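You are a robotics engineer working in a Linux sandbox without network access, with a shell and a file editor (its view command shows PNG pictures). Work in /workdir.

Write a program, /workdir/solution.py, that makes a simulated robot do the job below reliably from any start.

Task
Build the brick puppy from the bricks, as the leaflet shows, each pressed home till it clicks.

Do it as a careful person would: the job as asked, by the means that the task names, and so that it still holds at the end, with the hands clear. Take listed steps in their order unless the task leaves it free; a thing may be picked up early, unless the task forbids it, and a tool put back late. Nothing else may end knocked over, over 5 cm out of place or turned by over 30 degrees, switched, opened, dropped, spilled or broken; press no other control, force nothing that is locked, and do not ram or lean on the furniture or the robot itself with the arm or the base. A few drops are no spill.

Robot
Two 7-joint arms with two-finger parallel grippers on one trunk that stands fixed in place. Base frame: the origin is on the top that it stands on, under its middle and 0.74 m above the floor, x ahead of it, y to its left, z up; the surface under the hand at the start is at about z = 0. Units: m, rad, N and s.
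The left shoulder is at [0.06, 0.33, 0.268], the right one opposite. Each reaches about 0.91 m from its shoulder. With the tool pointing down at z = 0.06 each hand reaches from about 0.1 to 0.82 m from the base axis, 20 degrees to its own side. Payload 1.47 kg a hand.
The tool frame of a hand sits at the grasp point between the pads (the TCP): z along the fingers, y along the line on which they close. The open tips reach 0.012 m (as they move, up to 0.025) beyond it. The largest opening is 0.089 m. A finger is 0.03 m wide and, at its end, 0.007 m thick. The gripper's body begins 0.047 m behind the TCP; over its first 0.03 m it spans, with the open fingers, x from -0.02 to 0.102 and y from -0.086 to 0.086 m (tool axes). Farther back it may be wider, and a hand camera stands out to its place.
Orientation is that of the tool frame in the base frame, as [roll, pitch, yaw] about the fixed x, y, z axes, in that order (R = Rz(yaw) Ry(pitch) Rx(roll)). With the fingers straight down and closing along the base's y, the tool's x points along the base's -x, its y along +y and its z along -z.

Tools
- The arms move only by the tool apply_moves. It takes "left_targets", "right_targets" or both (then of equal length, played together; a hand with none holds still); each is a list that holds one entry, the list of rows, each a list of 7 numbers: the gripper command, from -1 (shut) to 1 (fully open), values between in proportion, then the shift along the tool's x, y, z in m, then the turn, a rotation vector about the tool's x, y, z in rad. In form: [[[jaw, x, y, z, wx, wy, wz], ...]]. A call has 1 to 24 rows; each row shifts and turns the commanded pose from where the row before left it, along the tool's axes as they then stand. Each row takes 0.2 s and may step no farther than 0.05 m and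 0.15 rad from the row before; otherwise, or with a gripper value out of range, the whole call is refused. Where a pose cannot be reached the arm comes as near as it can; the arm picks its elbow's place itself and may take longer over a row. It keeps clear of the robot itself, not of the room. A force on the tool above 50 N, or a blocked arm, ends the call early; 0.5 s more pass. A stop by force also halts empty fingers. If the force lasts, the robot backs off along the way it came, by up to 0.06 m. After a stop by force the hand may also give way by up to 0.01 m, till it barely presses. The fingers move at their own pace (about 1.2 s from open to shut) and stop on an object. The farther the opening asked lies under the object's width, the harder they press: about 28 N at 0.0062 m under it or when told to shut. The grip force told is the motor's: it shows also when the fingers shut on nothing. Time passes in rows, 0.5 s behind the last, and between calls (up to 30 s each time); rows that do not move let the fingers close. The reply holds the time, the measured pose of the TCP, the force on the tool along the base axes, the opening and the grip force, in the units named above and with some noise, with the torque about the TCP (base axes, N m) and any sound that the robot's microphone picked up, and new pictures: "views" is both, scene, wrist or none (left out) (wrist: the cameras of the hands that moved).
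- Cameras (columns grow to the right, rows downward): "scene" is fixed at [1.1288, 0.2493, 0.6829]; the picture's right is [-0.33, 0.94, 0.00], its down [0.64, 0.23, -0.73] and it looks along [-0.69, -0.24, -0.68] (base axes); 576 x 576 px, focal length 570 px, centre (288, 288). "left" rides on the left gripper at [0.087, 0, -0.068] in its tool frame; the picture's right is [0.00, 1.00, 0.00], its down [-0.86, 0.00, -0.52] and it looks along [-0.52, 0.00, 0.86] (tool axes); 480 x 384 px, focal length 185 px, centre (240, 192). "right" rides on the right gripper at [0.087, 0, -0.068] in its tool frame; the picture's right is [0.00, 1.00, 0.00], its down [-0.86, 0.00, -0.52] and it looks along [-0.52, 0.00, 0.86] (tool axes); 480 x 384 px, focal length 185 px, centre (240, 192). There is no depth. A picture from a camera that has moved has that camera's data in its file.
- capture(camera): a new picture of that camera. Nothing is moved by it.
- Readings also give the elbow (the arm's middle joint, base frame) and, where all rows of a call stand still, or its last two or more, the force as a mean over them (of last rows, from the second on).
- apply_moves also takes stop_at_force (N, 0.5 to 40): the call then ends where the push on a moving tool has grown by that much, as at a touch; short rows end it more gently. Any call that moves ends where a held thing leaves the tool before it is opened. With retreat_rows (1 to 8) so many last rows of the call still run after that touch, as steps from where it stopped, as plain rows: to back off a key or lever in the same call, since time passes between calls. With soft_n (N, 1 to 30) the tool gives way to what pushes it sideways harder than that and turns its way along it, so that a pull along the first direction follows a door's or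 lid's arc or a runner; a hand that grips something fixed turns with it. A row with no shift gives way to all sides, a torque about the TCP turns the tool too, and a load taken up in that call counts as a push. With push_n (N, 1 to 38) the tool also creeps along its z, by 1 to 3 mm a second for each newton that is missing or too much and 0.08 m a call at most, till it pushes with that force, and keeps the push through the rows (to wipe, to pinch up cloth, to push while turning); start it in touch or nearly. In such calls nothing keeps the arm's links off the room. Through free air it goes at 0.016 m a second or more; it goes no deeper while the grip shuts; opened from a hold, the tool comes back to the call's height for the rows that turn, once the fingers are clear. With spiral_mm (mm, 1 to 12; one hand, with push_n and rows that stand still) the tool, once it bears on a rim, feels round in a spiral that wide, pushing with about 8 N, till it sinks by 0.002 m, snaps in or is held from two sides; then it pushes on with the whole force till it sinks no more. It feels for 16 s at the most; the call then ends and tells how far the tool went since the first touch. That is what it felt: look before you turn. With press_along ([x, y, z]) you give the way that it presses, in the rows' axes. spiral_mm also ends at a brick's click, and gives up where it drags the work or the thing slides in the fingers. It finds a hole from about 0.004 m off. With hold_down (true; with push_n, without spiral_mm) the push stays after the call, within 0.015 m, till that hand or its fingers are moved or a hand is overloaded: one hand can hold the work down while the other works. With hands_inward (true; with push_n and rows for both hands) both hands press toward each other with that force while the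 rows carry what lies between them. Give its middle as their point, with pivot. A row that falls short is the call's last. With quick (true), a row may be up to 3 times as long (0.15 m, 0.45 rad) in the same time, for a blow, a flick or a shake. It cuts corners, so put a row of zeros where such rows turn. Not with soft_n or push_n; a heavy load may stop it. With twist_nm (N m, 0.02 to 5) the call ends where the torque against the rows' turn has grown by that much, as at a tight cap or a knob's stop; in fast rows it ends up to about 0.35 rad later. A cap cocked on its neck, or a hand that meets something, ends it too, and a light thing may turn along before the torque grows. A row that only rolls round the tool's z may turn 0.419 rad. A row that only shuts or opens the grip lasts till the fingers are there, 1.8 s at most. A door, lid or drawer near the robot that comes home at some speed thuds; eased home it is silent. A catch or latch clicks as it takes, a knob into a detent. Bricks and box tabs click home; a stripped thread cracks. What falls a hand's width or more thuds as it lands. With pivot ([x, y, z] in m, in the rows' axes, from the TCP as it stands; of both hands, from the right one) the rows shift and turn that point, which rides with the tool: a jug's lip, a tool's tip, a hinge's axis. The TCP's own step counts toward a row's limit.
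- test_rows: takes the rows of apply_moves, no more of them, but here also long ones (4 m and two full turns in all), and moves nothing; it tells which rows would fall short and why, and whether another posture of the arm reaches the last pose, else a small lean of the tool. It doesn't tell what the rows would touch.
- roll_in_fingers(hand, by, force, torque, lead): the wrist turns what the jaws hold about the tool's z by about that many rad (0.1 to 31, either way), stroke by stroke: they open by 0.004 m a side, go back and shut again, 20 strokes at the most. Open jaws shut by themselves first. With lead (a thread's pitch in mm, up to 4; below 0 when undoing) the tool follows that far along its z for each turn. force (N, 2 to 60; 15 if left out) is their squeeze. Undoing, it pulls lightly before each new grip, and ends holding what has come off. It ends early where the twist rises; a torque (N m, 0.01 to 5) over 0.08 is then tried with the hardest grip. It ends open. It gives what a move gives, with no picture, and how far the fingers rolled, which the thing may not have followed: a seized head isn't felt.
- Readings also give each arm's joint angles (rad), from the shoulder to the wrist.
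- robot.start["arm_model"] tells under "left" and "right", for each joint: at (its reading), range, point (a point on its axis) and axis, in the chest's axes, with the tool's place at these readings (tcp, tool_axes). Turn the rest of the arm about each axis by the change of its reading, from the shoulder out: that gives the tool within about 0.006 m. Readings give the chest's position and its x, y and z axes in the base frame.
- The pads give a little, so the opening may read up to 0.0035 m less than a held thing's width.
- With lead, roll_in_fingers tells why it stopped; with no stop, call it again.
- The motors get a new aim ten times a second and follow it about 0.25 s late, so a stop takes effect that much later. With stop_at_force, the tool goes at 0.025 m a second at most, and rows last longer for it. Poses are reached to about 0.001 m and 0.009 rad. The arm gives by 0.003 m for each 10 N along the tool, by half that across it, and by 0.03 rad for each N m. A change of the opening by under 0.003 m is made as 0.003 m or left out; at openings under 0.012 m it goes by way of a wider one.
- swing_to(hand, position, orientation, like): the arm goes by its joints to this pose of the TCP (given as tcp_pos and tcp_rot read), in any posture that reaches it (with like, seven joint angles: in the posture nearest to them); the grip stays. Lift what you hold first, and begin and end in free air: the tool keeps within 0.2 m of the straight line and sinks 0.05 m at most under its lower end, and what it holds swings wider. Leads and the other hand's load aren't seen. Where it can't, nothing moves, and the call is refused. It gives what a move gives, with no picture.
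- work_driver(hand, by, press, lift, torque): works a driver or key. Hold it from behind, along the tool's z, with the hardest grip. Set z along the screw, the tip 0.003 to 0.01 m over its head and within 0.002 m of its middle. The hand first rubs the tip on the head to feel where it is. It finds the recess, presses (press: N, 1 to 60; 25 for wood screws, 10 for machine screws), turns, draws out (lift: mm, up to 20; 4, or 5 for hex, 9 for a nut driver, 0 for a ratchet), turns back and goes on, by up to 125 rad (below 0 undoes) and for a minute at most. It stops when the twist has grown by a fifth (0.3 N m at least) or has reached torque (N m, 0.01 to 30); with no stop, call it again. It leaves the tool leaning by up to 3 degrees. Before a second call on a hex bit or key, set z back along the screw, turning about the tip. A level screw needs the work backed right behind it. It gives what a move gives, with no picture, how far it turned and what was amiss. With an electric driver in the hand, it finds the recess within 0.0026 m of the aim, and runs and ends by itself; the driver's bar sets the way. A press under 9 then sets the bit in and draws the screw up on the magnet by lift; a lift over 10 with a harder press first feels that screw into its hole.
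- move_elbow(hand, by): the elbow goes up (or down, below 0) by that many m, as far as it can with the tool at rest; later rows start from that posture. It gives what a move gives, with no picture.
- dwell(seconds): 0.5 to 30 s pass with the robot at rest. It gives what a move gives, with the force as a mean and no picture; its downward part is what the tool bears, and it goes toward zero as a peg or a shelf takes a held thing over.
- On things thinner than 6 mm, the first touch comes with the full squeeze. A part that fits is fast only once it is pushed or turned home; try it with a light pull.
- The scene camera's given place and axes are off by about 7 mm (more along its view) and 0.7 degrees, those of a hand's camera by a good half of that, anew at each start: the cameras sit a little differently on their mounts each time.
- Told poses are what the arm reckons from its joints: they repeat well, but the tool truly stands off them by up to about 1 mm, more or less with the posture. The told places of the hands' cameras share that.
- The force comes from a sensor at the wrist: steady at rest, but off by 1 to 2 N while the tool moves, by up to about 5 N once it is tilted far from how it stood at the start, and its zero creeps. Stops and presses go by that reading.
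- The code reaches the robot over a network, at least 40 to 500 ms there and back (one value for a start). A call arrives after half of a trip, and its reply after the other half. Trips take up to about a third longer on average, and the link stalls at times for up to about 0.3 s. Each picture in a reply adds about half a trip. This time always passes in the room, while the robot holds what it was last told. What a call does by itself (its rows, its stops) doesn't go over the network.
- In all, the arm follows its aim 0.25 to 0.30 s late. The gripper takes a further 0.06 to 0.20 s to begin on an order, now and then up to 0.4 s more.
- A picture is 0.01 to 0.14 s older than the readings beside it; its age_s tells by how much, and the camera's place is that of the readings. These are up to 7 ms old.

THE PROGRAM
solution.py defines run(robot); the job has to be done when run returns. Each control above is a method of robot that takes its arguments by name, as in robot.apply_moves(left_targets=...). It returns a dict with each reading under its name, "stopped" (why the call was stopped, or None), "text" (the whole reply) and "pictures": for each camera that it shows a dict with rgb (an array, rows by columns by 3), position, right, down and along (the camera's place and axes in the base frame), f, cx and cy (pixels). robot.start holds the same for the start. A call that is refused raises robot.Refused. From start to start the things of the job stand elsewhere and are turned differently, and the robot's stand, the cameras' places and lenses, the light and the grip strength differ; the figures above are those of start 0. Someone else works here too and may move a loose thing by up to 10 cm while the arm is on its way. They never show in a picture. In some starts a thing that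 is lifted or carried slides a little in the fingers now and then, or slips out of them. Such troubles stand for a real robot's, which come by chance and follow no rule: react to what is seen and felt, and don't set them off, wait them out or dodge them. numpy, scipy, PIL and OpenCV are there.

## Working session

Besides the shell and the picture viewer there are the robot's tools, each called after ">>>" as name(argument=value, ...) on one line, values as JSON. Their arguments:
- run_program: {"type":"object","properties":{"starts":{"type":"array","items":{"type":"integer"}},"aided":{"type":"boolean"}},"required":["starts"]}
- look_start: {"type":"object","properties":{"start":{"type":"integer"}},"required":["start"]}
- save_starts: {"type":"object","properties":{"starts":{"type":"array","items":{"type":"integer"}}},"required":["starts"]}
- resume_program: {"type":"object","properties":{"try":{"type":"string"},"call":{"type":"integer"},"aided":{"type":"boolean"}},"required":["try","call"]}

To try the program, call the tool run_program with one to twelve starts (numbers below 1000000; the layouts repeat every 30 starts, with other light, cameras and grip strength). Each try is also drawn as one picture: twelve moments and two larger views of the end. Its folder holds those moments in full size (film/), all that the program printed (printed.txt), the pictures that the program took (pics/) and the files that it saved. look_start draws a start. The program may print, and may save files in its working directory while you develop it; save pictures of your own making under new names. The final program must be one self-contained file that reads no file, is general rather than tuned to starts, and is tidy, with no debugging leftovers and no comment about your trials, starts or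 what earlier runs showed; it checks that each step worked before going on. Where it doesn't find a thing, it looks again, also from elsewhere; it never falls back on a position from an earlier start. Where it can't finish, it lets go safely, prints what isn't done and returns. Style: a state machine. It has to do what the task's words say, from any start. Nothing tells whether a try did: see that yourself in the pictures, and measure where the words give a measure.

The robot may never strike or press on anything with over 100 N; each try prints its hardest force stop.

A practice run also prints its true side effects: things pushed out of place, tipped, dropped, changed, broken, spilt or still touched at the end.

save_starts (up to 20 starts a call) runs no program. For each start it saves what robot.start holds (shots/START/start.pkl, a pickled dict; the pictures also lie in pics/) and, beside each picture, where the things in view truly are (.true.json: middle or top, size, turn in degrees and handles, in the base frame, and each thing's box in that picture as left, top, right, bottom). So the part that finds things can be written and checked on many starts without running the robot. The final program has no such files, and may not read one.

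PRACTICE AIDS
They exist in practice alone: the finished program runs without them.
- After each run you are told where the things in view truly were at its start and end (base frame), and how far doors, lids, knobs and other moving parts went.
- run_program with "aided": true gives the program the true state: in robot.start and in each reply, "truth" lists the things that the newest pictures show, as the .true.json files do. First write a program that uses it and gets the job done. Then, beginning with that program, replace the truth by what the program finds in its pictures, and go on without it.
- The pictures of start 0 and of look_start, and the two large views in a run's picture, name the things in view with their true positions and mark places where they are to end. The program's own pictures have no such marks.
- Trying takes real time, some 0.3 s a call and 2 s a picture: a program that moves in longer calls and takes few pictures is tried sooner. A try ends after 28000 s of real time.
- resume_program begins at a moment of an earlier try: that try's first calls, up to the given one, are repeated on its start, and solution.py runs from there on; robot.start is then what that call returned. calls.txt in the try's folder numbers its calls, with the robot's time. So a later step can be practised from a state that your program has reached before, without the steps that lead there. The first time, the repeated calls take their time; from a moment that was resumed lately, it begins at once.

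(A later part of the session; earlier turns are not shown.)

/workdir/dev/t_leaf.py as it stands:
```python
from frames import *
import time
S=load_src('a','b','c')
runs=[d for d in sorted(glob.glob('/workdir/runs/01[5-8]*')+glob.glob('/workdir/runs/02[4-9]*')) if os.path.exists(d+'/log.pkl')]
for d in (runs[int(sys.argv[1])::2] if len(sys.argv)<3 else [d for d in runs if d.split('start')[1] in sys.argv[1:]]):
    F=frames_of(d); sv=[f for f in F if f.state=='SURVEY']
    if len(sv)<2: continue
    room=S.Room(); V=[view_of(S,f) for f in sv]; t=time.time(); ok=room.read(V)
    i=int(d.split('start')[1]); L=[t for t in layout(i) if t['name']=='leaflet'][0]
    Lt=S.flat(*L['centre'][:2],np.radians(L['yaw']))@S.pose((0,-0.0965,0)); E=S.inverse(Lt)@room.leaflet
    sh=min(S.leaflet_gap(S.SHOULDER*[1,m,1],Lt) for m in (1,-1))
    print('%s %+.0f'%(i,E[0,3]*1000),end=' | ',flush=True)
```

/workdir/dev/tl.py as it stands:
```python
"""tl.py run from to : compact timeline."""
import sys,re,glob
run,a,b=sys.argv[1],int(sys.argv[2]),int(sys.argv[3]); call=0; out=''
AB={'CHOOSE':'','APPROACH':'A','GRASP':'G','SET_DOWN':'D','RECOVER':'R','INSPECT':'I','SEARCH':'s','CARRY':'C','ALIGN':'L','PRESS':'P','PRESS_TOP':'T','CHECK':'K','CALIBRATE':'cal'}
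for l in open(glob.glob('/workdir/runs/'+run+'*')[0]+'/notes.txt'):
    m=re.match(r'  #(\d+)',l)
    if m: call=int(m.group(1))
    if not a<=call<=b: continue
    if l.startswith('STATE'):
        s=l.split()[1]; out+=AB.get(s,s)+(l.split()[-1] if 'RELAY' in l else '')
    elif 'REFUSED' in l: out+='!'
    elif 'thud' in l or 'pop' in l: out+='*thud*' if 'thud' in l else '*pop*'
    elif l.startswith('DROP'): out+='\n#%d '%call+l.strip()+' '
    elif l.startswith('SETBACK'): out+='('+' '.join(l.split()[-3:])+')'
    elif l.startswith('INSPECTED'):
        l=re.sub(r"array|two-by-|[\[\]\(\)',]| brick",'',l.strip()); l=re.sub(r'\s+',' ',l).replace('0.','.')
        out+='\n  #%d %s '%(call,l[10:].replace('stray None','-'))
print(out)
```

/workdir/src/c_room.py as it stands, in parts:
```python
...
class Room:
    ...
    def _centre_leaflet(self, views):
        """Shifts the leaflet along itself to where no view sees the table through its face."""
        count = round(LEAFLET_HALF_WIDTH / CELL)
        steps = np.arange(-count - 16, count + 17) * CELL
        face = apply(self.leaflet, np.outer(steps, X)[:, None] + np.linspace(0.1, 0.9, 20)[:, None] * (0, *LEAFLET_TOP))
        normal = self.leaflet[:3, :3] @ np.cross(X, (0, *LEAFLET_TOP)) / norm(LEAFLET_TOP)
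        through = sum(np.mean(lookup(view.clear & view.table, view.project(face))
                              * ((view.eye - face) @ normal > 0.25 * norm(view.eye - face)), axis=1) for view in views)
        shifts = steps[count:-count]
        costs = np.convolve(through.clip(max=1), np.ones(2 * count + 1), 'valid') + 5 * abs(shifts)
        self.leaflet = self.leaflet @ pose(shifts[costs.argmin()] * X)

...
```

View /workdir/v/m.png

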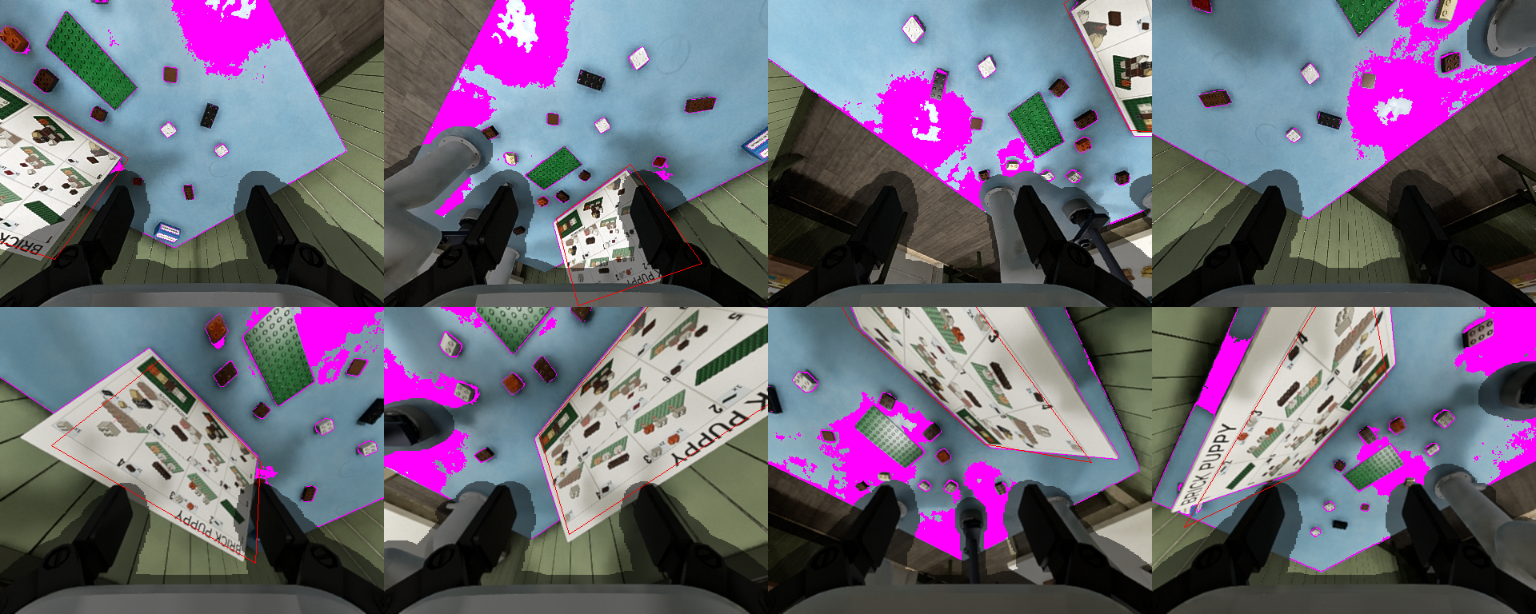

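```bash
cd /workdir; sed -i "s/@ normal > 0.25 \* norm/@ normal > 0.4 * norm/; s/+ 5 \* abs(shifts)/+ 50 * abs(shifts)/" src/c_room.py; cd dev; export OMP_NUM_THREADS=1; (timeout 550 python t_leaf.py 0 > /tmp/l0.txt & timeout 550 python t_leaf.py 1 > /tmp/l1.txt; wait); cat /tmp/l0.txt /tmp/l1.txt
```

```text
32 -4 | 34 -7 | 35 +4 | 37 +3 | 40 +2 | 42 +1 | 74 -1 | 76 +2 | 78 +7 | 80 -4 | 100 +4 | 102 +1 | 104 +9 | 96 -0 | 98 -5 | 105 +0 | 107 +14 | 109 -7 | 111 +3 | 113 +5 | 115 -6 | 117 +2 | 119 -8 | 121 -2 | 123 +1 | 137 -4 | 33 +1 | 51 -1 | 36 -0 | 39 +11 | 41 +0 | 43 +3 | 75 +2 | 77 +3 | 79 +0 | 82 -1 | 101 -5 | 103 -7 | 95 +3 | 97 +3 | 99 +4 | 106 -3 | 108 -4 | 110 -4 | 112 -5 | 114 +4 | 116 +45 | 118 +4 | 120 -2 | 122 +3 | 124 -2 | 
```

```bash
cd /workdir/dev; python tl.py 025_start117 330 1100 | cut -c1-330; grep -n "STATE\|white slope', 0.09\|INSPECTED" ../runs/025_start116/notes.txt | sed -n '/^717:/,/^790:/p' | cut -c1-150 | head -30
```

```text
RI
  #342 4 brown 2x2 .242 .08 .035 - true  AGCLPLPKFIRMAG-0.60D*thud*(be set down)RI
  #448 4 white slope .239 .082 .089 stray .324 -.007 .006 68 138 true white two sloped .324 -.007 .006 69.0 140 AG0.25DRI
  #469 4 white slope .259 .08 .035 stray .24 .08 .006 -1 137 true white two sloped .24 .08 .006 .0 140 AG0.00DRI
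  #490 4 white slope .319 -.01 .032 stray .291 -.009 .007 0 138 true white two sloped .291 -.009 .006 .0 140 AG0.00D*thud*(be set down)RI
  #510 4 white slope .22 .093 .163 stray .221 .187 .007 106 138 true white two sloped .22 .187 .006 105.0 140 AG0.25DRI
  #531 4 white slope .263 .08 .038 stray .238 .081 .006 -1 137 true white two sloped .238 .08 .006 .0 140 AG0.00DRI
  #555 4 white slope .318 -.01 .034 - true white two sloped .299 -.01 .006 .0 140 ssssssAGCL(was not seen)RDRI
  #596 4 white slope .304 .02 .033 stray .3 .019 .006 0 139 true white two sloped .3 .02 .006 .0 140 AG0.00DRI
  #617 4 white slope .229 .08 .032 - true white two sloped .208 .08 .006 .0 140 ssssssAAGCL(was not seen)RDRI
  #683 4 white slope .241 .083 .033 stray .239 .08 .006 45 138 true white two sloped .238 .08 .006 45.0 140 AG0.00DRI
  #704 4 white slope .318 -.01 .032 stray .299 -.01 .006 0 138 true white two sloped .298 -.01 .006 .0 140 AG0.00D!RI
  #732 4 white slope .24 .062 .034 stray .241 .082 .006 -91 138 true white two sloped .24 .081 .006 -91.0 140 AG0.25DRI
  #752 4 white slope .3 .011 .035 stray .301 -.009 .007 90 138 true white two sloped .3 -.009 .006 9.0 140 AG0.00D!RI
  #779 4 white slope .24 .062 .032 stray .24 .077 .007 -90 139 true white two sloped .24 .077 .006 -9.0 140 AG-0.25DRI
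  #799 4 white slope .3 .011 .036 stray .301 -.008 .007 89 138 true white two sloped .3 -.008 .006 9.0 140 AG0.00D!RI
  #828 4 white slope .24 .062 .035 stray .24 .086 .007 -90 139 true white two sloped .24 .085 .006 -9.0 140 AG0.25DRI
  #848 4 white slope .3 .011 .035 stray .301 -.011 .006 90 139 true white two sloped .3 -.012 .006 91.0 140 AG0.00D!RI
  #875 4 white slope .241 .061 .034 stray .241 .082 .007 -90 139 true white two sloped .24 .082 .006 -9.0 140 AG0.25DRI
  #895 4 white slope .3 .011 .035 stray .301 -.011 .007 89 138 true white two sloped .3 -.011 .006 89.0 140 AG0.00D!RI
  #922 4 white slope .239 .061 .032 stray .239 .081 .007 -90 139 true white two sloped .239 .08 .006 -9.0 140 AG0.25DRI
  #942 4 white slope .3 .01 .036 stray .3 -.01 .007 90 139 true white two sloped .3 -.01 .006 9.0 140 AG0.00D!RI
  #969 4 white slope .241 .062 .032 stray .241 .084 .007 -90 139 true white two sloped .24 .083 .006 -9.0 140 AG0.25DRI
  #989 4 white slope .3 .01 .036 stray .301 -.014 .007 88 139 true white two sloped .3 -.014 .006 89.0 140 AG0.00D!(be set down)RI
  #1012 4 white slope .279 .064 .108 stray .276 .143 .017 -9 19 true white two sloped .275 .143 .016 -9.0 20 AG0.00DRI
  #1033 4 white slope .27 .05 .033 - true  AGCLPKFIRMAGCLPKFIRMAGC
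717:STATE CHOOSE 8 white slope cpu 208 
718:STATE APPROACH 8 white slope cpu 210 
724:STATE INSPECT 8 white slope cpu 210 
742:SAW scan [('white slope', 0.097, 0.217, 0.0)]
746:SAW scan [('white slope', 0.094, 0.217, 0.0)]
747:INSPECTED 4 white slope [0.09  0.213 0.   ] stray None true []
748:STATE CHOOSE 8 white slope cpu 219 
749:STATE APPROACH 8 white slope cpu 220 
754:STATE CHOOSE 8 white slope cpu 220 
755:STATE SEARCH 8 white slope cpu 220 
761:STATE CHOOSE 8 white slope cpu 222 
762:STATE APPROACH 8 white slope cpu 223 
768:STATE CHOOSE 8 white slope cpu 224 
769:STATE SEARCH 8 white slope cpu 224 
776:STATE CHOOSE 8 white slope cpu 226 
777:STATE SEARCH 8 white slope cpu 226 
787:STATE CHOOSE 8 white slope cpu 231 
788:STATE SEARCH 8 white slope cpu 231 
799:SAW scan [('white slope', 0.098, 0.216, 0.0)]
800:STATE CHOOSE 8 white slope cpu 236 
801:STATE APPROACH 8 white slope cpu 237 
807:STATE CHOOSE 8 white slope cpu 237 
808:STATE SEARCH 8 white slope cpu 237 
812:SAW scan [('brown 2x4 brick', -0.265, -0.266, 0.0), ('white slope', 0.096, 0.217, 0.0)]
813:STATE CHOOSE 8 white slope cpu 240 
814:STATE APPROACH 8 white slope cpu 241 
819:STATE CHOOSE 8 white slope cpu 242 
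820:STATE SEARCH 8 white slope cpu 242 
826:STATE CHOOSE 8 white slope cpu 245 
827:STATE SEARCH 8 white slope cpu 245 
```

```bash
cd /workdir; wc -l src/*; ls runs | tail -15; ls dev
```

```text
   216 src/a_model.py
   443 src/b_motion.py
   231 src/c_room.py
   422 src/d_fit.py
   303 src/e_world.py
   316 src/f_plan.py
   448 src/g_job.py
  2379 total
024_start111
024_start112
024_start113
024_start114
025_start115
025_start116
025_start117
025_start118
025_start119
025_start120
025_start121
025_start122
025_start123
025_start124
025_start137
armfit.py
armfit2.py
begin.py
build.sh
carve.pkl
carve.py
carve2.py
cases.py
cases17.pkl
colours.py
cols.pkl
data.py
downs.py
draw.py
ed.py
exp_cam.py
exp_press.py
exp_probe.py
exp_survey.py
frames.py
hard.py
inject.py
kin0.py
leaf.py
leaf2.py
lib0.py
mock.py
mont.py
nv.sh
ortho.py
pics.py
pops.py
q4.py
q5.py
q6.py
q7.py
rect.py
refs.py
refused.py
replay.py
resume.py
rows.pkl
seats.py
shoulder.py
slips.py
snap.py
snap_data.py
swings.pkl
t_box.py
t_cal.py
t_cal2.py
t_col.py
t_conf.py
t_find.py
t_held.py
t_ins.py
t_ins2.py
t_leaf.py
t_leaf3.py
t_mount.py
t_odd.py
t_plate.py
t_room.py
t_route.py
t_slide.py
t_under.py
t_view.py
tables.pkl
tables.py
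tl.py
tr.py
trace.py
trims.pkl
truthworld.py
wr.py
wr2.py
wr3.py
wrap.py
```

```bash
cd /workdir; cat src/a_model.py src/b_motion.py
```

```text
"""Builds the brick puppy of the leaflet on its base plate.

The job is a state machine (class Job, at the end). It rests on a model of the parts, a motion
planner for the two arms, and camera code that fits the part models to the pictures.
Poses are 4 x 4 matrices in the base frame; units are m, rad and N.
"""
from copy import copy
from dataclasses import dataclass, field, replace
from enum import Enum, auto
from functools import cache
from itertools import combinations, product

import cv2
import numpy as np
from scipy.ndimage import gaussian_filter
from scipy.sparse.csgraph import dijkstra
from scipy.spatial import ConvexHull
from scipy.spatial.distance import cdist
from scipy.spatial.transform import Rotation

# ----------------------------------------------------------------------------------------------
# Geometry
# ----------------------------------------------------------------------------------------------

X, Y, Z = np.eye(3)
QUARTER = np.pi / 2


def rot(axis, angle):
    """Rotation matrices about the x (0), y (1) or z (2) axis, for one angle or an array."""
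    angle = np.asarray(angle, float)
    i, j = (axis + 1) % 3, (axis + 2) % 3
    m = np.zeros(angle.shape + (3, 3))
    m[..., axis, axis] = 1
    m[..., i, i] = m[..., j, j] = np.cos(angle)
    m[..., j, i] = np.sin(angle)
    m[..., i, j] = -np.sin(angle)
    return m


def pose(position=(0, 0, 0), rotation=np.eye(3)):
    m = np.eye(4)
    m[:3, :3], m[:3, 3] = rotation, position
    return m


def flat(x, y, yaw, z=0.0):
    return pose((x, y, z), rot(2, yaw))


def twist(six):
    """The pose made of a shift and a rotation vector."""
    return pose(six[:3], Rotation.from_rotvec(six[3:]).as_matrix())


def shifted(frame, by):
    return pose(by) @ frame


def inverse(frame):
    return pose(-frame[:3, :3].T @ frame[:3, 3], frame[:3, :3].T)


def apply(frame, points):
    return np.asarray(points) @ frame[:3, :3].T + frame[:3, 3]


def yaw_of(frame):
    return np.arctan2(frame[1, 0], frame[0, 0])


def wrap(angle, period=2 * np.pi):
    return (angle + period / 2) % period - period / 2


def turn_between(a, b):
    """The rotation vector from pose a to pose b, in the axes of a."""
    return Rotation.from_matrix(a[:3, :3].T @ b[:3, :3]).as_rotvec()


def apart(a, b):
    """The distance between two poses, seen from above."""
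    return np.linalg.norm(a[:2, 3] - b[:2, 3])


def tilt_of(frame):
    return np.arccos(np.clip(frame[2, 2], -1, 1))


def norm(vectors):
    return np.linalg.norm(vectors, axis=-1)


# ----------------------------------------------------------------------------------------------
# The parts and the leaflet's steps
# ----------------------------------------------------------------------------------------------

PITCH = 0.016
PLAY = 0.0003
BRICK_HEIGHT = 0.0192
PLATE_HEIGHT = 0.0064
STUD_HEIGHT = 0.0042
STUD_RADIUS = 0.0047
RIM_RADIUS = 0.0038
TUBE_RADIUS = 0.0055
WALL = 0.003
UNDERSIDE = 2               # its number among a part's faces
SLOPE_LIP = 0.0064


class Part:
    """A kind of part. Its origin is the middle of its underside; a slope falls toward +x."""

    def __init__(self, name, colour, columns, rows, height, top='studs'):
        self.name, self.colour, self.height, self.top = name, colour, height, top
        a, b = (columns * PITCH - PLAY) / 2, (rows * PITCH - PLAY) / 2
        self.half = np.array([a, b])
        if top == 'slope':
            profile = [(-a, 0), (a, 0), (a, SLOPE_LIP), (0, height), (-a, height)]
        else:
            profile = [(-a, 0), (a, 0), (a, height), (-a, height)]
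        n = len(profile)
        self.corners = np.array([(x, y, z) for y in (-b, b) for x, z in profile])
        self.faces = [list(range(n)), list(range(2 * n - 1, n - 1, -1))]
        self.faces += [[i, i + n, (i + 1) % n + n, (i + 1) % n] for i in range(n)]
        normals = np.array([np.cross(*np.diff(self.corners[f[:3]], axis=0)) for f in self.faces])
        self.normals = normals / norm(normals)[:, None]
        self.offsets = np.sum(self.normals * self.corners[[f[0] for f in self.faces]], axis=1)
        studded = {'studs': columns, 'slope': 1, 'smooth': 0}[top]
        self.studs = np.array([((i - (columns - 1) / 2) * PITCH, (j - (rows - 1) / 2) * PITCH,
                                height) for i in range(studded) for j in range(rows)]).reshape(-1, 3)
        self.tubes = np.outer(np.arange(1, columns) - columns / 2, PITCH * X)
        self.full_height = height + (STUD_HEIGHT if studded else 0)
        stud_tops = self.studs[:, None] + STUD_HEIGHT * Z + rot(2, np.arange(8) * np.pi / 4) @ X * STUD_RADIUS
        points = np.vstack([self.corners, stud_tops.reshape(-1, 3)])
        self.hull = points[ConvexHull(points).vertices]
        self.middle = np.array([0, 0, height / 2])
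        self.shape = columns, rows, height, top
        self.period = 2 * np.pi if top == 'slope' else QUARTER if columns == rows else np.pi

    def alike(self, frame):
        """The poses in which the part looks just as it does in this one."""
        return [frame @ flat(0, 0, a) for a in np.arange(0, 2 * np.pi - 0.1, self.period)]

    def matches(self, a, b):
        """Whether the part lies much the same in two poses."""
        return norm(a[:3, 3] - b[:3, 3]) < 0.0025 and any(norm(turn_between(a, twin)) < 0.08 for twin in self.alike(b))

    def box(self, frame):
        """An upright box round the part: its pose and half sizes."""
        points = apply(frame, self.hull)
        level = frame[:3, np.argmin(abs(frame[2, :3]))]
        axes = flat(0, 0, np.arctan2(level[1], level[0]))
        local = points @ axes[:3, :3]
        return axes @ pose((local.max(0) + local.min(0)) / 2), np.ptp(local, axis=0) / 2


BASE = Part('base plate', 'green', 12, 6, PLATE_HEIGHT)
WHITE = Part('white 2x2 brick', 'white', 2, 2, BRICK_HEIGHT)
ORANGE = Part('orange 2x2 brick', 'orange', 2, 2, BRICK_HEIGHT)
BROWN2 = Part('brown 2x2 brick', 'brown', 2, 2, BRICK_HEIGHT)
BROWN3 = Part('brown 2x3 brick', 'brown', 3, 2, BRICK_HEIGHT)
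BROWN4 = Part('brown 2x4 brick', 'brown', 4, 2, BRICK_HEIGHT)
BLACK4 = Part('black 2x4 brick', 'black', 4, 2, BRICK_HEIGHT)
TAIL = Part('white slope', 'white', 2, 2, BRICK_HEIGHT, 'slope')
SNOUT = Part('beige slope', 'beige', 2, 2, BRICK_HEIGHT, 'slope')
COLLAR = Part('red 2x2 plate', 'red', 2, 2, PLATE_HEIGHT)
TILE = Part('brown tile', 'brown', 2, 2, PLATE_HEIGHT, 'smooth')
PARTS = (WHITE, ORANGE, BROWN2, BROWN3, BROWN4, BLACK4, TAIL, SNOUT, COLLAR, TILE)


@dataclass(eq=False)
class Step:
    """One part of a leaflet step. All parts sit on the plate's long middle line."""
    number: int
    part: Part
    column: float           # its middle, in studs from the plate's tail end
    level: int              # its underside, in plate heights over the table
    yaw: float = 0.0
    grip_shift: float = 0.0  # along the part, to keep the fingers off a wider neighbour
    slant: float = 0.0      # of the push along the plate, to lead it into the leg under the part

    @property
    def place(self):
        return flat((self.column - 6) * PITCH, 0, self.yaw, self.level * PLATE_HEIGHT)

    @property
    def top(self):
        return self.level * PLATE_HEIGHT + self.part.full_height

    @property
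    def length(self):
        """How far the part reaches along the plate to either side of its middle, in studs."""
        return self.part.half[int(self.yaw != 0)] / PITCH

    def covers(self, column, margin):
        """Whether the part comes within so many studs of the column."""
        return abs(column - self.column) < self.length + margin


LEAFLET_STEPS = (
    Step(2, WHITE, 3, 1), Step(2, WHITE, 7, 1), Step(2, ORANGE, 10, 1),
    Step(3, BROWN3, 3.5, 4), Step(3, BROWN3, 6.5, 4),
    Step(4, WHITE, 5, 7),
    Step(5, BROWN2, 3, 7), Step(5, BROWN2, 7, 7),
    Step(6, TAIL, 3, 10), Step(6, COLLAR, 7, 10),
    Step(7, BROWN4, 7, 11),
    Step(8, BLACK4, 6, 14, yaw=QUARTER, slant=0.12), Step(8, SNOUT, 8, 14, grip_shift=0.003, slant=-0.12),
    Step(9, TILE, 6, 17, slant=0.12),
)
BRIDGE = LEAFLET_STEPS[5]   # the brick that joins the front and the back

# The leaflet leans back on a stand. Its origin is the middle of its lower edge; +y is behind it.
LEAFLET_HALF_WIDTH = 0.21
LEAFLET_TOP = np.array([0.135, 0.265])
LEAFLET_DEPTH = 0.193


# ----------------------------------------------------------------------------------------------
# The arms: kinematics, shape and moves
# ----------------------------------------------------------------------------------------------

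SHOULDER = np.array([0.06, -0.33, 0.268])
UPPER_ARM = np.array([0.0525, 0, 0.293])
FOREARM = np.array([-0.0775, 0, 0.3425])
WRIST = np.array([-0.076, 0, 0.247])
FLANGE_TO_TOOL = np.diag([-1.0, -1.0, 1.0])
POINTING_DOWN = np.diag([-1.0, 1.0, -1.0])
WIDEST = 0.0888
FINGER_HALF_WIDTH = 0.015
GIVE_ALONG, GIVE_ACROSS, GIVE_ROUND = 0.0003, 0.0002, 0.03     # of the tool, for each N or N m
JOINT_WEIGHTS = np.array([1, 1.5, 0.7, 1.2, 0.4, 0.4, 0.15])
TUCKED = np.array([(0, -0.8, 0, 1.8, 0, 2.14, 0), (0, -1.0, 0, 2.2, 0, 1.94, 0)])
WRIST_SWIVELS = np.array([0, .06, -.06, .15, -.15, .3, -.3, .5, -.5, .8, -.8, 1.2, -1.2])

# Balls (x, y, z, radius) that cover links 1 to 6 of the right arm, each in its link's frame.
LINK_BALLS = [np.array(balls) for balls in (
    [(0, -.005, 0, .052), (0, .04, 0, .05), (0, .08, 0, .054)],
    [(0, .08, .06, .05), (0, .075, .115, .052), (0, 0, .105, .052), (0, 0, .18, .048)],
    [(.015, 0, .24, .05), (.0525, .025, .293, .05), (.0525, -.03, .293, .05), (.0525, -.08, .293, .052)],
    [(-.035, -.08, .045, .048), (-.07, -.07, .09, .05), (-.0775, -.005, .1, .05), (-.0775, 0, .15, .045),
     (-.0775, 0, .2, .045)],
    [(0, -.04, -.115, .04), (0, -.06, -.075, .036), (0, -.06, -.035, .036), (0, -.05, 0, .042)],
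    [(0, .015, 0, .047), (-.04, .01, 0, .048), (-.076, 0, -.005, .047), (-.076, 0, .055, .043)])]
INNER_BALLS = sum(map(len, LINK_BALLS[:2]))
ARM_BALLS = sum(map(len, LINK_BALLS[:4]))
HAND_BALLS = np.array([
    (0, .024, -.073, .03), (0, -.024, -.073, .03), (0, .015, -.11, .037), (0, -.015, -.11, .037),
    (0, 0, -.15, .044), (-.04, 0, -.103, .028), (.092, 0, -.083, .021), (.06, 0, -.105, .013)])


def tip_reach(opening):
    """How far the finger tips stand beyond the TCP."""
    return np.interp(opening, [0, .016, .032, .045, .06, .075, WIDEST],
                     [.0246, .0252, .0247, .0234, .0211, .0172, .0121])


def tool_balls(opening):
    """Balls that cover the gripper, in the tool frame."""
    tip, inner = tip_reach(opening), opening / 2
    finger = [(x, inner + y, tip - back, r) for x in (-.01, 0, .01)
              for y, back, r in ((.0035, .005, .005), (.006, .018, .007), (.007, .034, .008))]
    finger += [(0, inner + .014, tip - .053, .018), (0, .75 * inner + .04, 1.5 * tip - .088, .013)]
    finger = np.array(finger)
    return np.vstack([HAND_BALLS, finger, finger * [1, -1, 1, 1]])


def tool_rotation(heading, lean=0.0):
    """Fingers down, the camera facing the heading; a positive lean lifts the camera's side."""
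    return rot(2, heading) @ POINTING_DOWN @ rot(1, lean)


def turned(rotations, vectors):
    return np.einsum('...ij,...j->...i', rotations, vectors)


class Chain:
    """The kinematics of one arm. The left arm is the mirror image of the right."""

    def __init__(self, hand, limits):
        self.mirror = np.array([1.0, -1.0 if hand == 'left' else 1.0, 1.0])
        self.shoulder = SHOULDER * self.mirror
        self.limits = np.array(limits)

    def _links(self, q):
        axes, links = np.eye(3), []
        origin = np.broadcast_to(SHOULDER, q.shape[:-1] + (3,))
        for joint in range(6):
            if joint in (3, 4):
                origin = origin + axes @ (UPPER_ARM if joint == 3 else FOREARM)
            axes = axes @ rot(1 if joint % 2 else 2, q[..., joint])
            links.append((axes, origin))
        return links, (axes @ rot(2, q[..., 6]) @ FLANGE_TO_TOOL, origin + axes @ WRIST)

    def tool(self, q):
        axes, origin = self._links(np.asarray(q))[1]
        return pose(origin * self.mirror, axes * np.outer(self.mirror, self.mirror))

    def balls(self, q, carried):
        """Middles (postures, balls, 3) and radii of the arm's balls and those on its tool."""
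        links, tool = self._links(q)
        groups = LINK_BALLS + [carried * [*self.mirror, 1]]
        middles = [origin[:, None] + balls[:, :3] @ axes.transpose(0, 2, 1)
                   for (axes, origin), balls in zip(links + [tool], groups)]
        return np.concatenate(middles, axis=1) * self.mirror, np.vstack(groups)[:, 3]

    def postures(self, frames):
        """Joint angles (poses, choices, 7) that reach the poses, and how awkward each is."""
        frames = np.asarray(frames)
        flange = frames[:, :3, :3] * np.outer(self.mirror, self.mirror) @ FLANGE_TO_TOOL
        reach = frames[:, :3, 3] * self.mirror - SHOULDER
        to_flange = reach - WRIST[2] * flange[:, :, 2]
        level, in_plane = (np.arctan2(np.sum(across * flange[:, :, 0], 1), np.sum(across * flange[:, :, 1], 1))
                           for across in (np.cross(Z, to_flange), np.cross(to_flange, flange[:, :, 2])))
        q7 = np.column_stack([level[:, None] + WRIST_SWIVELS, in_plane[:, None] + WRIST_SWIVELS[:3]])
        wrist_side, shoulder_side = np.repeat([[1, 1, -1, -1], [1, -1, 1, -1]], q7.shape[1], axis=1)
        q7 = np.tile(q7, 4)
        axes6 = flange[:, None] @ rot(2, -q7)
        to_wrist = reach[:, None] - axes6 @ WRIST
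        upper, fore = norm(UPPER_ARM), norm(FOREARM)
        bend = (norm(to_wrist) ** 2 - upper ** 2 - fore ** 2) / (2 * upper * fore)
        straight = np.arctan2(UPPER_ARM[0], UPPER_ARM[2]) - np.arctan2(FOREARM[0], FOREARM[2])
        q4 = straight + np.arccos(bend.clip(-1, 1))
        in4 = rot(1, -q4) @ UPPER_ARM + FOREARM
        in6 = turned(axes6.swapaxes(-1, -2), to_wrist)
        fold = in4[..., 2] / np.hypot(in6[..., 0], in6[..., 2])
        q6 = wrist_side * np.arccos(fold.clip(-1, 1)) - np.arctan2(in6[..., 0], in6[..., 2])
        in5 = turned(rot(1, q6), in6)
        q5 = np.arctan2(0, in4[..., 0]) - np.arctan2(in5[..., 1], in5[..., 0])
        axes3 = axes6 @ rot(1, -q6) @ rot(2, -q5) @ rot(1, -q4)
        q1 = np.arctan2(shoulder_side * axes3[..., 1, 2], shoulder_side * axes3[..., 0, 2])
        q2 = shoulder_side * np.arccos(axes3[..., 2, 2].clip(-1, 1))
        q3 = np.arctan2(shoulder_side * axes3[..., 2, 1], -shoulder_side * axes3[..., 2, 0])
        q = np.stack([q1, q2, q3, q4, wrap(q5), wrap(q6), wrap(q7)], axis=-1)
        room = np.minimum(q - self.limits[:, 0], self.limits[:, 1] - q)
        cost = (0.6 * abs(q3) + 0.3 * abs(q[..., 4]) + 3 * (0.25 - room).clip(0).sum(-1)
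                + 2 * (straight + 0.6 - q4).clip(0) + 25 * (-1.2 - q2).clip(0))
        usable = (bend < 0.994) & (abs(fold) < 1 + 1e-9) & (room.min(-1) > 0.04) & (abs(q3) < 1.5)
        return q, np.where(usable, cost, np.inf)


class Arm:
    """One arm: its latest readings and its moves."""

    def __init__(self, robot, hand):
< truncated lines 346-355 >
        self.opening = float(reading('grip_width'))
        self.stopped = reply['stopped']
        self.clicks += sum(line.count('click') - line.count('pop')
                           for line in reply['text'].splitlines() if 'heard' in line)

    def _play(self, steps, views='none', **options):
        rows = [[self.jaw, *map(float, step)] for step in steps]
        reply = self.robot.apply_moves(**{f'{self.hand}_targets': [rows]}, views=views, **options)
        self._read(reply)
        return reply

    def _at(self, goal):
        return not self.stopped and norm(self.tool[:3, 3] - goal[:3, 3]) < 0.008

    def picture(self):
        """Comes to rest and takes a picture with the hand's camera."""
        pictures = self._play(np.zeros((1, 6)), 'wrist').get('pictures') or {}
        return pictures.get(self.hand) or self.robot.capture(camera=self.hand)['pictures'][self.hand]

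    def slide(self, goal, stride=0.02, touch=None):
        """Goes straight to the pose; with touch, stops at that force. Tells if it got there."""
        shift, turn = goal[:3, 3] - self.tool[:3, 3], turn_between(self.tool, goal)
        if norm(turn) < 0.009:
            turn = np.zeros(3)
        count = int(np.clip(np.ceil(max(norm(shift) / stride, norm(turn) / 0.1)), 1, 24))
        turns = Rotation.from_rotvec(np.outer(np.arange(count) / count, turn)).as_matrix()
        self._play([np.r_[axes.T @ shift, turn] / count for axes in self.tool[:3, :3] @ turns],
                   **({'stop_at_force': touch} if touch else {}))
        return self._at(goal)

    def shift(self, by, stride=0.02):
        return self.slide(shifted(self.tool, by), stride)

    def rise(self, by):
        """Goes up; where the fingers part from something, the move stops and is taken up again."""
        goal = shifted(self.tool, by * Z)
        return self.slide(goal) or self.slide(goal)

    def wait(self):
        self._play(np.zeros((5, 6)))

    def settle(self, goal, within):
        """Goes to the pose and trims till the readings agree with it."""
        for attempt in range(8):
            shift, turn = goal[:3, 3] - self.tool[:3, 3], turn_between(self.tool, goal)
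            if np.all(abs(shift) < within) and norm(turn) < 0.014:
                break
            gain = 0.7 if attempt else 1.0
            self.slide(shifted(self.tool @ twist(np.r_[0, 0, 0, gain * turn]), gain * shift), 0.01)

    def feel_down(self, depth):
        """Sinks slowly by up to this depth. Tells if it touched something."""
        self.slide(shifted(self.tool, -depth * Z), 0.001, touch=3)
        return bool(self.stopped)

    def swing(self, joints, leg=1.1):
        """Goes to the posture by the joints, in legs that the robot accepts. Tells if it got there."""
        legs = int(norm((joints - self.joints) * JOINT_WEIGHTS) / leg) + 1
        for posture in np.linspace(self.joints, joints, legs + 1)[1:]:
            goal = self.chain.tool(posture)
            try:
                self._read(self.robot.swing_to(
                    hand=self.hand, position=goal[:3, 3].tolist(), like=posture.tolist(),
                    orientation=Rotation.from_matrix(goal[:3, :3]).as_euler('xyz').tolist()))
            except self.robot.Refused:
                if leg < 0.3 or not self.swing(posture, 0.2):
                    return False
            if not self._at(goal):
                return False
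        return True

    def raise_elbow(self):
        try:
            self._read(self.robot.move_elbow(hand=self.hand, by=0.05))
        except self.robot.Refused:
            pass

    def set_jaws(self, opening):
        jaw = float(np.clip(2 * opening / WIDEST - 1, -1, 1))
        if abs(jaw - self.jaw) > 0.02:
            self.jaw = jaw
            self._play(np.zeros((2, 6)))

    def nudge(self, step, stride):
        """Adds a small shift and turn, in the tool's axes, to the arm's aim."""
        count = int(np.clip(np.ceil(norm(step[:3]) / stride), 1, 24))
        self._play([step / count] * count)

    def press(self, force, done, slant=np.zeros(3)):
        """Presses down till done() or this force, and eases off. Gives the least height reached.

        The arm gives outward and tips under a load. Its aim makes up for both, lest the plate be
        dragged or a joint be prised open. The slant is the sideways push for each newton of load.
        """
        start, rest, rest_torque, aim = self.tool, self.force, self.torque, np.zeros(6)
        to_tool, lowest = start[:3, :3].T, start[2, 3]
        outward = (start[:3, 3] - self.chain.shoulder) * [1, 1, 0]

        def offset():
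            return np.r_[to_tool @ (self.tool - start)[:3, 3], turn_between(start, self.tool)]

        for _ in range(14):
            load = self.force - rest
            if done() or load[2] > force:
                break
            down = np.clip(0.0005 * (force - load[2]), 0.001, 0.003)
            sideways = load * [1, 1, 0] + slant * (load[2] + down / GIVE_ALONG)
            shift = GIVE_ACROSS * sideways - down * (Z + 0.3 * outward / norm(outward))
            step = np.r_[to_tool @ shift, GIVE_ROUND * to_tool @ (self.torque - rest_torque) - offset()[3:]]
            self.nudge(step, 0.0012)
            aim = offset() if self.stopped else aim + step
            lowest = min(lowest, self.tool[2, 3])
        self.nudge(offset() - aim + np.r_[0.004 * to_tool @ slant, 0, 0, 0], 0.002)
        return lowest

    def balls(self, postures=None):
        """Balls (x, y, z, radius) that cover the arm as it stands, or in these postures."""
        postures = self.joints[None] if postures is None else postures
        middles, radii = self.chain.balls(postures, tool_balls(self.opening))
        return np.column_stack([middles.reshape(-1, 3), np.tile(radii, len(postures))])


# ----------------------------------------------------------------------------------------------
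# Planning round the things in the room
# ----------------------------------------------------------------------------------------------

# The robot's fixed parts: boxes (pose, half sizes) and rods (end, end, radius).
POLE_BRACKET = (pose((-0.018, 0, 0.075)), np.array([0.083, 0.028, 0.015]))
POLE_RODS = [((0, 0, -0.02), (0, 0, 0.02), 0.05), ((0, 0, 0.08), (-0.2, 0, 0.85), 0.025)]
COLUMN_RADIUS = 0.05
FLANGE_RADIUS = 0.064
TRAVEL_GAP = 0.02
RANDOM = np.random.default_rng(0)
# The robot refuses to come nearer than this to its columns, its other arm and that arm's shoulder.
COLUMN_GAP, ARM_GAP, SHOULDER_GAP = 0.018, 0.09, 0.14
WRIST_GAP = 0.027           # between a wrist and its own shoulder


def box_gap(points, frame, half):
    beyond = abs((points - frame[:3, 3]) @ frame[:3, :3]) - half
    return norm(beyond.clip(0)) + beyond.max(-1).clip(max=0)


def rod_gap(points, start, end, radius):
    along = np.subtract(end, start)
    share = ((points - start) @ along / (along @ along)).clip(0, 1)
    return norm(points - start - share[..., None] * along) - radius


def ball_gap(points, balls):
    return (cdist(points.reshape(-1, 3), balls[:, :3]) - balls[:, 3]).min(-1).reshape(points.shape[:-1])


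def leaflet_gap(points, frame):
    x, y, z = np.moveaxis(apply(inverse(frame), points), -1, 0)
    back, up = LEAFLET_TOP / norm(LEAFLET_TOP)
    across = np.max([z * back - y * up, z - LEAFLET_TOP[1], y - LEAFLET_DEPTH], axis=0)
    beyond = np.stack([abs(x) - LEAFLET_HALF_WIDTH, across], axis=-1)
    return norm(beyond.clip(0)) + beyond.max(-1).clip(max=0)


def column_rods(shoulder):
    foot = shoulder * [1, 1, 0]
    return [(foot, shoulder, COLUMN_RADIUS), (foot - 0.01 * Z, foot, FLANGE_RADIUS),
            (foot + (-0.04, 0, 0.04), foot + (-0.085, 0, 0.04), 0.025)]


def part_balls(part, grip):
    """Balls that cover a held part, in the tool frame."""
    xs = np.linspace(-1, 1, round(part.half[0] / 0.008)) * (part.half[0] - 0.008)
    middles = [(x, y, part.height / 2) for x in xs for y in (-0.008, 0.008)]
    return np.column_stack([apply(grip, middles), np.full(len(middles), 0.012)])


@dataclass(eq=False)
class Reach:
    """A tool pose for an arm, with the pose that it is approached from and the posture there."""
    arm: Arm
    goal: np.ndarray
    hover: np.ndarray
    joints: np.ndarray
    cost: float


class Space:
    """The room as one arm meets it.

    tool: the balls on its tool; boxes: things that its hand keeps off; floor: the height that its
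    fingers and their load keep over; others: balls that stand for the other arm.
    """

    def __init__(self, arm, room, tool, boxes=(), floor=-np.inf, others=None):
        self.arm, self.chain, self.room, self.tool = arm, arm.chain, room, tool
        self.boxes, self.floor, self.others = [*boxes, *room.clutter, POLE_BRACKET], floor, others
        self.far_shoulder = arm.chain.shoulder * [1, -1, 1]

    def gaps(self, q):
        """The least gap to anything, for each posture."""
        middles, radii = self.chain.balls(q, self.tool)
        gap = middles[..., 2] - np.where(radii > 0.0125, max(self.floor, 0), self.floor)
        for normal, offset in self.room.walls:
            gap = np.minimum(gap, offset - middles[..., :2] @ normal)
        if self.room.leaflet is not None:
            gap = np.minimum(gap, leaflet_gap(middles, self.room.leaflet) - 0.006)
        for rod in POLE_RODS:
            gap = np.minimum(gap, rod_gap(middles, *rod))
        gap = np.minimum(gap, norm(middles - self.far_shoulder) - SHOULDER_GAP)
        if self.others is not None:
            gap = np.minimum(gap, ball_gap(middles, self.others) - ARM_GAP)
        outer = middles[:, ARM_BALLS:]
        near = [rod_gap(outer, *rod) - COLUMN_GAP
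                for rod in column_rods(self.chain.shoulder) + column_rods(self.far_shoulder)]
        near += [box_gap(outer, *box) for box in self.boxes]
        kept = WRIST_GAP * (np.arange(ARM_BALLS, len(radii)) < len(radii) - len(self.tool))
        near += [norm(outer - middles[:, i, None]) - radii[i] - kept for i in range(INNER_BALLS)]
        gap[:, ARM_BALLS:] = np.minimum(gap[:, ARM_BALLS:], np.min(near, axis=0))
        return (gap - radii).min(-1)

    def reaches(self, goals, height, least=0.003):
        """For each goal the best way to reach it from so high over it, or None."""
        hovers = [shifted(goal, height * Z) for goal in goals]
        (at_goal, goal_cost), (at_hover, hover_cost) = map(self.chain.postures, (goals, hovers))
        change = abs(at_goal[:, :, None] - at_hover[:, None]).max(-1)
        pairing = np.where(change < 0.7, hover_cost[:, None] + 2 * change, np.inf)
        at_hover = np.take_along_axis(at_hover, pairing.argmin(-1)[..., None], axis=1)
        cost = (goal_cost + pairing.min(-1)) / 2
        found = [None] * len(goals)
        ranked = np.argsort(cost, axis=1)
        for choices in (ranked[:, :1], ranked[:, 1:7]):
            pairs = [(i, j) for i, row in enumerate(choices) for j in row if np.isfinite(cost[i, j])
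                     and (found[i] is None or found[i].cost > cost[i, j] + 0.3)]
            if not pairs:
                continue
            low, high = at_goal[tuple(zip(*pairs))], at_hover[tuple(zip(*pairs))]
            gaps = self.gaps(np.vstack([low, (2 * low + high) / 3, (low + 2 * high) / 3, high]))
            for (i, j), gap in zip(pairs, gaps.reshape(4, -1).T):
                total = cost[i, j] + 80 * max(0.0, least + 0.012 - gap.min())
                if gap.min() > least and gap[3] > 0.008 and (found[i] is None or total < found[i].cost):
                    found[i] = Reach(self.arm, goals[i], hovers[i], at_hover[i, j], total)
        return found

    def _waypoints(self, start, goal, count):
        """Postures to pass through: the ends lifted or tucked, and some times count random ones."""
        points = [posture + np.r_[a[0], np.zeros(5), b[6]]
                  for posture in TUCKED for a in (start, goal) for b in (start, goal)]
        for end in (start, goal):
            tool = self.chain.tool(end)
            inward = (self.chain.shoulder - tool[:3, 3]) * [1, 1, 0]
            shifts = np.vstack([np.outer((0.04, 0.09, 0.16, 0.26), Z),
                                RANDOM.uniform((-0.08, -0.08, 0), (0.08, 0.08, 0.3), (count, 3))
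                                + RANDOM.uniform(-0.1, 0.4, (count, 1)) * inward])
            q, cost = self.chain.postures([shifted(tool, shift) for shift in shifts])
            cost = 0.3 * cost + abs(q - end).sum(-1)
            points += [choices[c.argmin()] for choices, c in zip(q, cost) if np.isfinite(c.min())]
        mixed = np.array(points)[RANDOM.integers(len(points), size=count)]
        for joint in (0, 6):
            share = RANDOM.uniform(-0.4, 1.4, count).clip(0, 1)
            mixed[:, joint] = start[joint] + share * (goal[joint] - start[joint])
        noise = RANDOM.normal(size=(count, 7)) * [0.3, 0.25, 0.2, 0.3, 0, 0.1, 0.4]
        noise[:, 5] -= noise[:, 1] + noise[:, 3]
        limits = self.chain.limits
        return np.vstack(points + [mixed, (mixed + noise).clip(limits[:, 0] + 0.1, limits[:, 1] - 0.1)])

    def route(self, start, goal):
        """Postures that lead from start to goal in straight moves of the joints, or None."""
        ends = self.gaps(np.array([start, goal]))

        def margin(q):
            away = norm((q[:, None] - [start, goal]) * JOINT_WEIGHTS)
            eased = ends - 0.003 + 0.02 * (away - 0.1).clip(0)
            return np.minimum(eased.min(-1), max(min(TRAVEL_GAP, ends.max()), 0.008))

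        def passable(a, b):
            q = np.linspace(a, b, int(norm((b - a) * JOINT_WEIGHTS) / 0.025) + 3)
            return all(np.all(self.gaps(part) >= margin(part)) for part in (q[2::5], q))

        if passable(start, goal):
            return [goal]
        nodes, known = np.array([start, goal]), {(0, 1): False}
        for count in (0, 4, 8, 12):
            more = self._waypoints(start, goal, count)
            more = more[(self.gaps(more) > margin(more)) & (cdist(more, nodes).min(1) > 0.01)]
            nodes = np.vstack([nodes, more])
            lengths = cdist(nodes * JOINT_WEIGHTS, nodes * JOINT_WEIGHTS) + 0.15
            for i, j in known:
                if not known[i, j]:
                    lengths[i, j] = lengths[j, i] = np.inf
            while True:
                before = dijkstra(lengths, indices=0, return_predecessors=True)[1]
                path = [1]
                while path[0] > 0:
                    path.insert(0, before[path[0]])
                if path[0] < 0:
                    break
                legs = list(zip(path, path[1:]))
                for i, j in [legs[0], legs[-1]] + legs[1:-1]:
                    if (i, j) not in known:
                        known[i, j] = passable(nodes[i], nodes[j])
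                    if not known[i, j]:
                        lengths[i, j] = lengths[j, i] = np.inf
                        break
                else:
                    return list(nodes[path[1:]])
        return None
```

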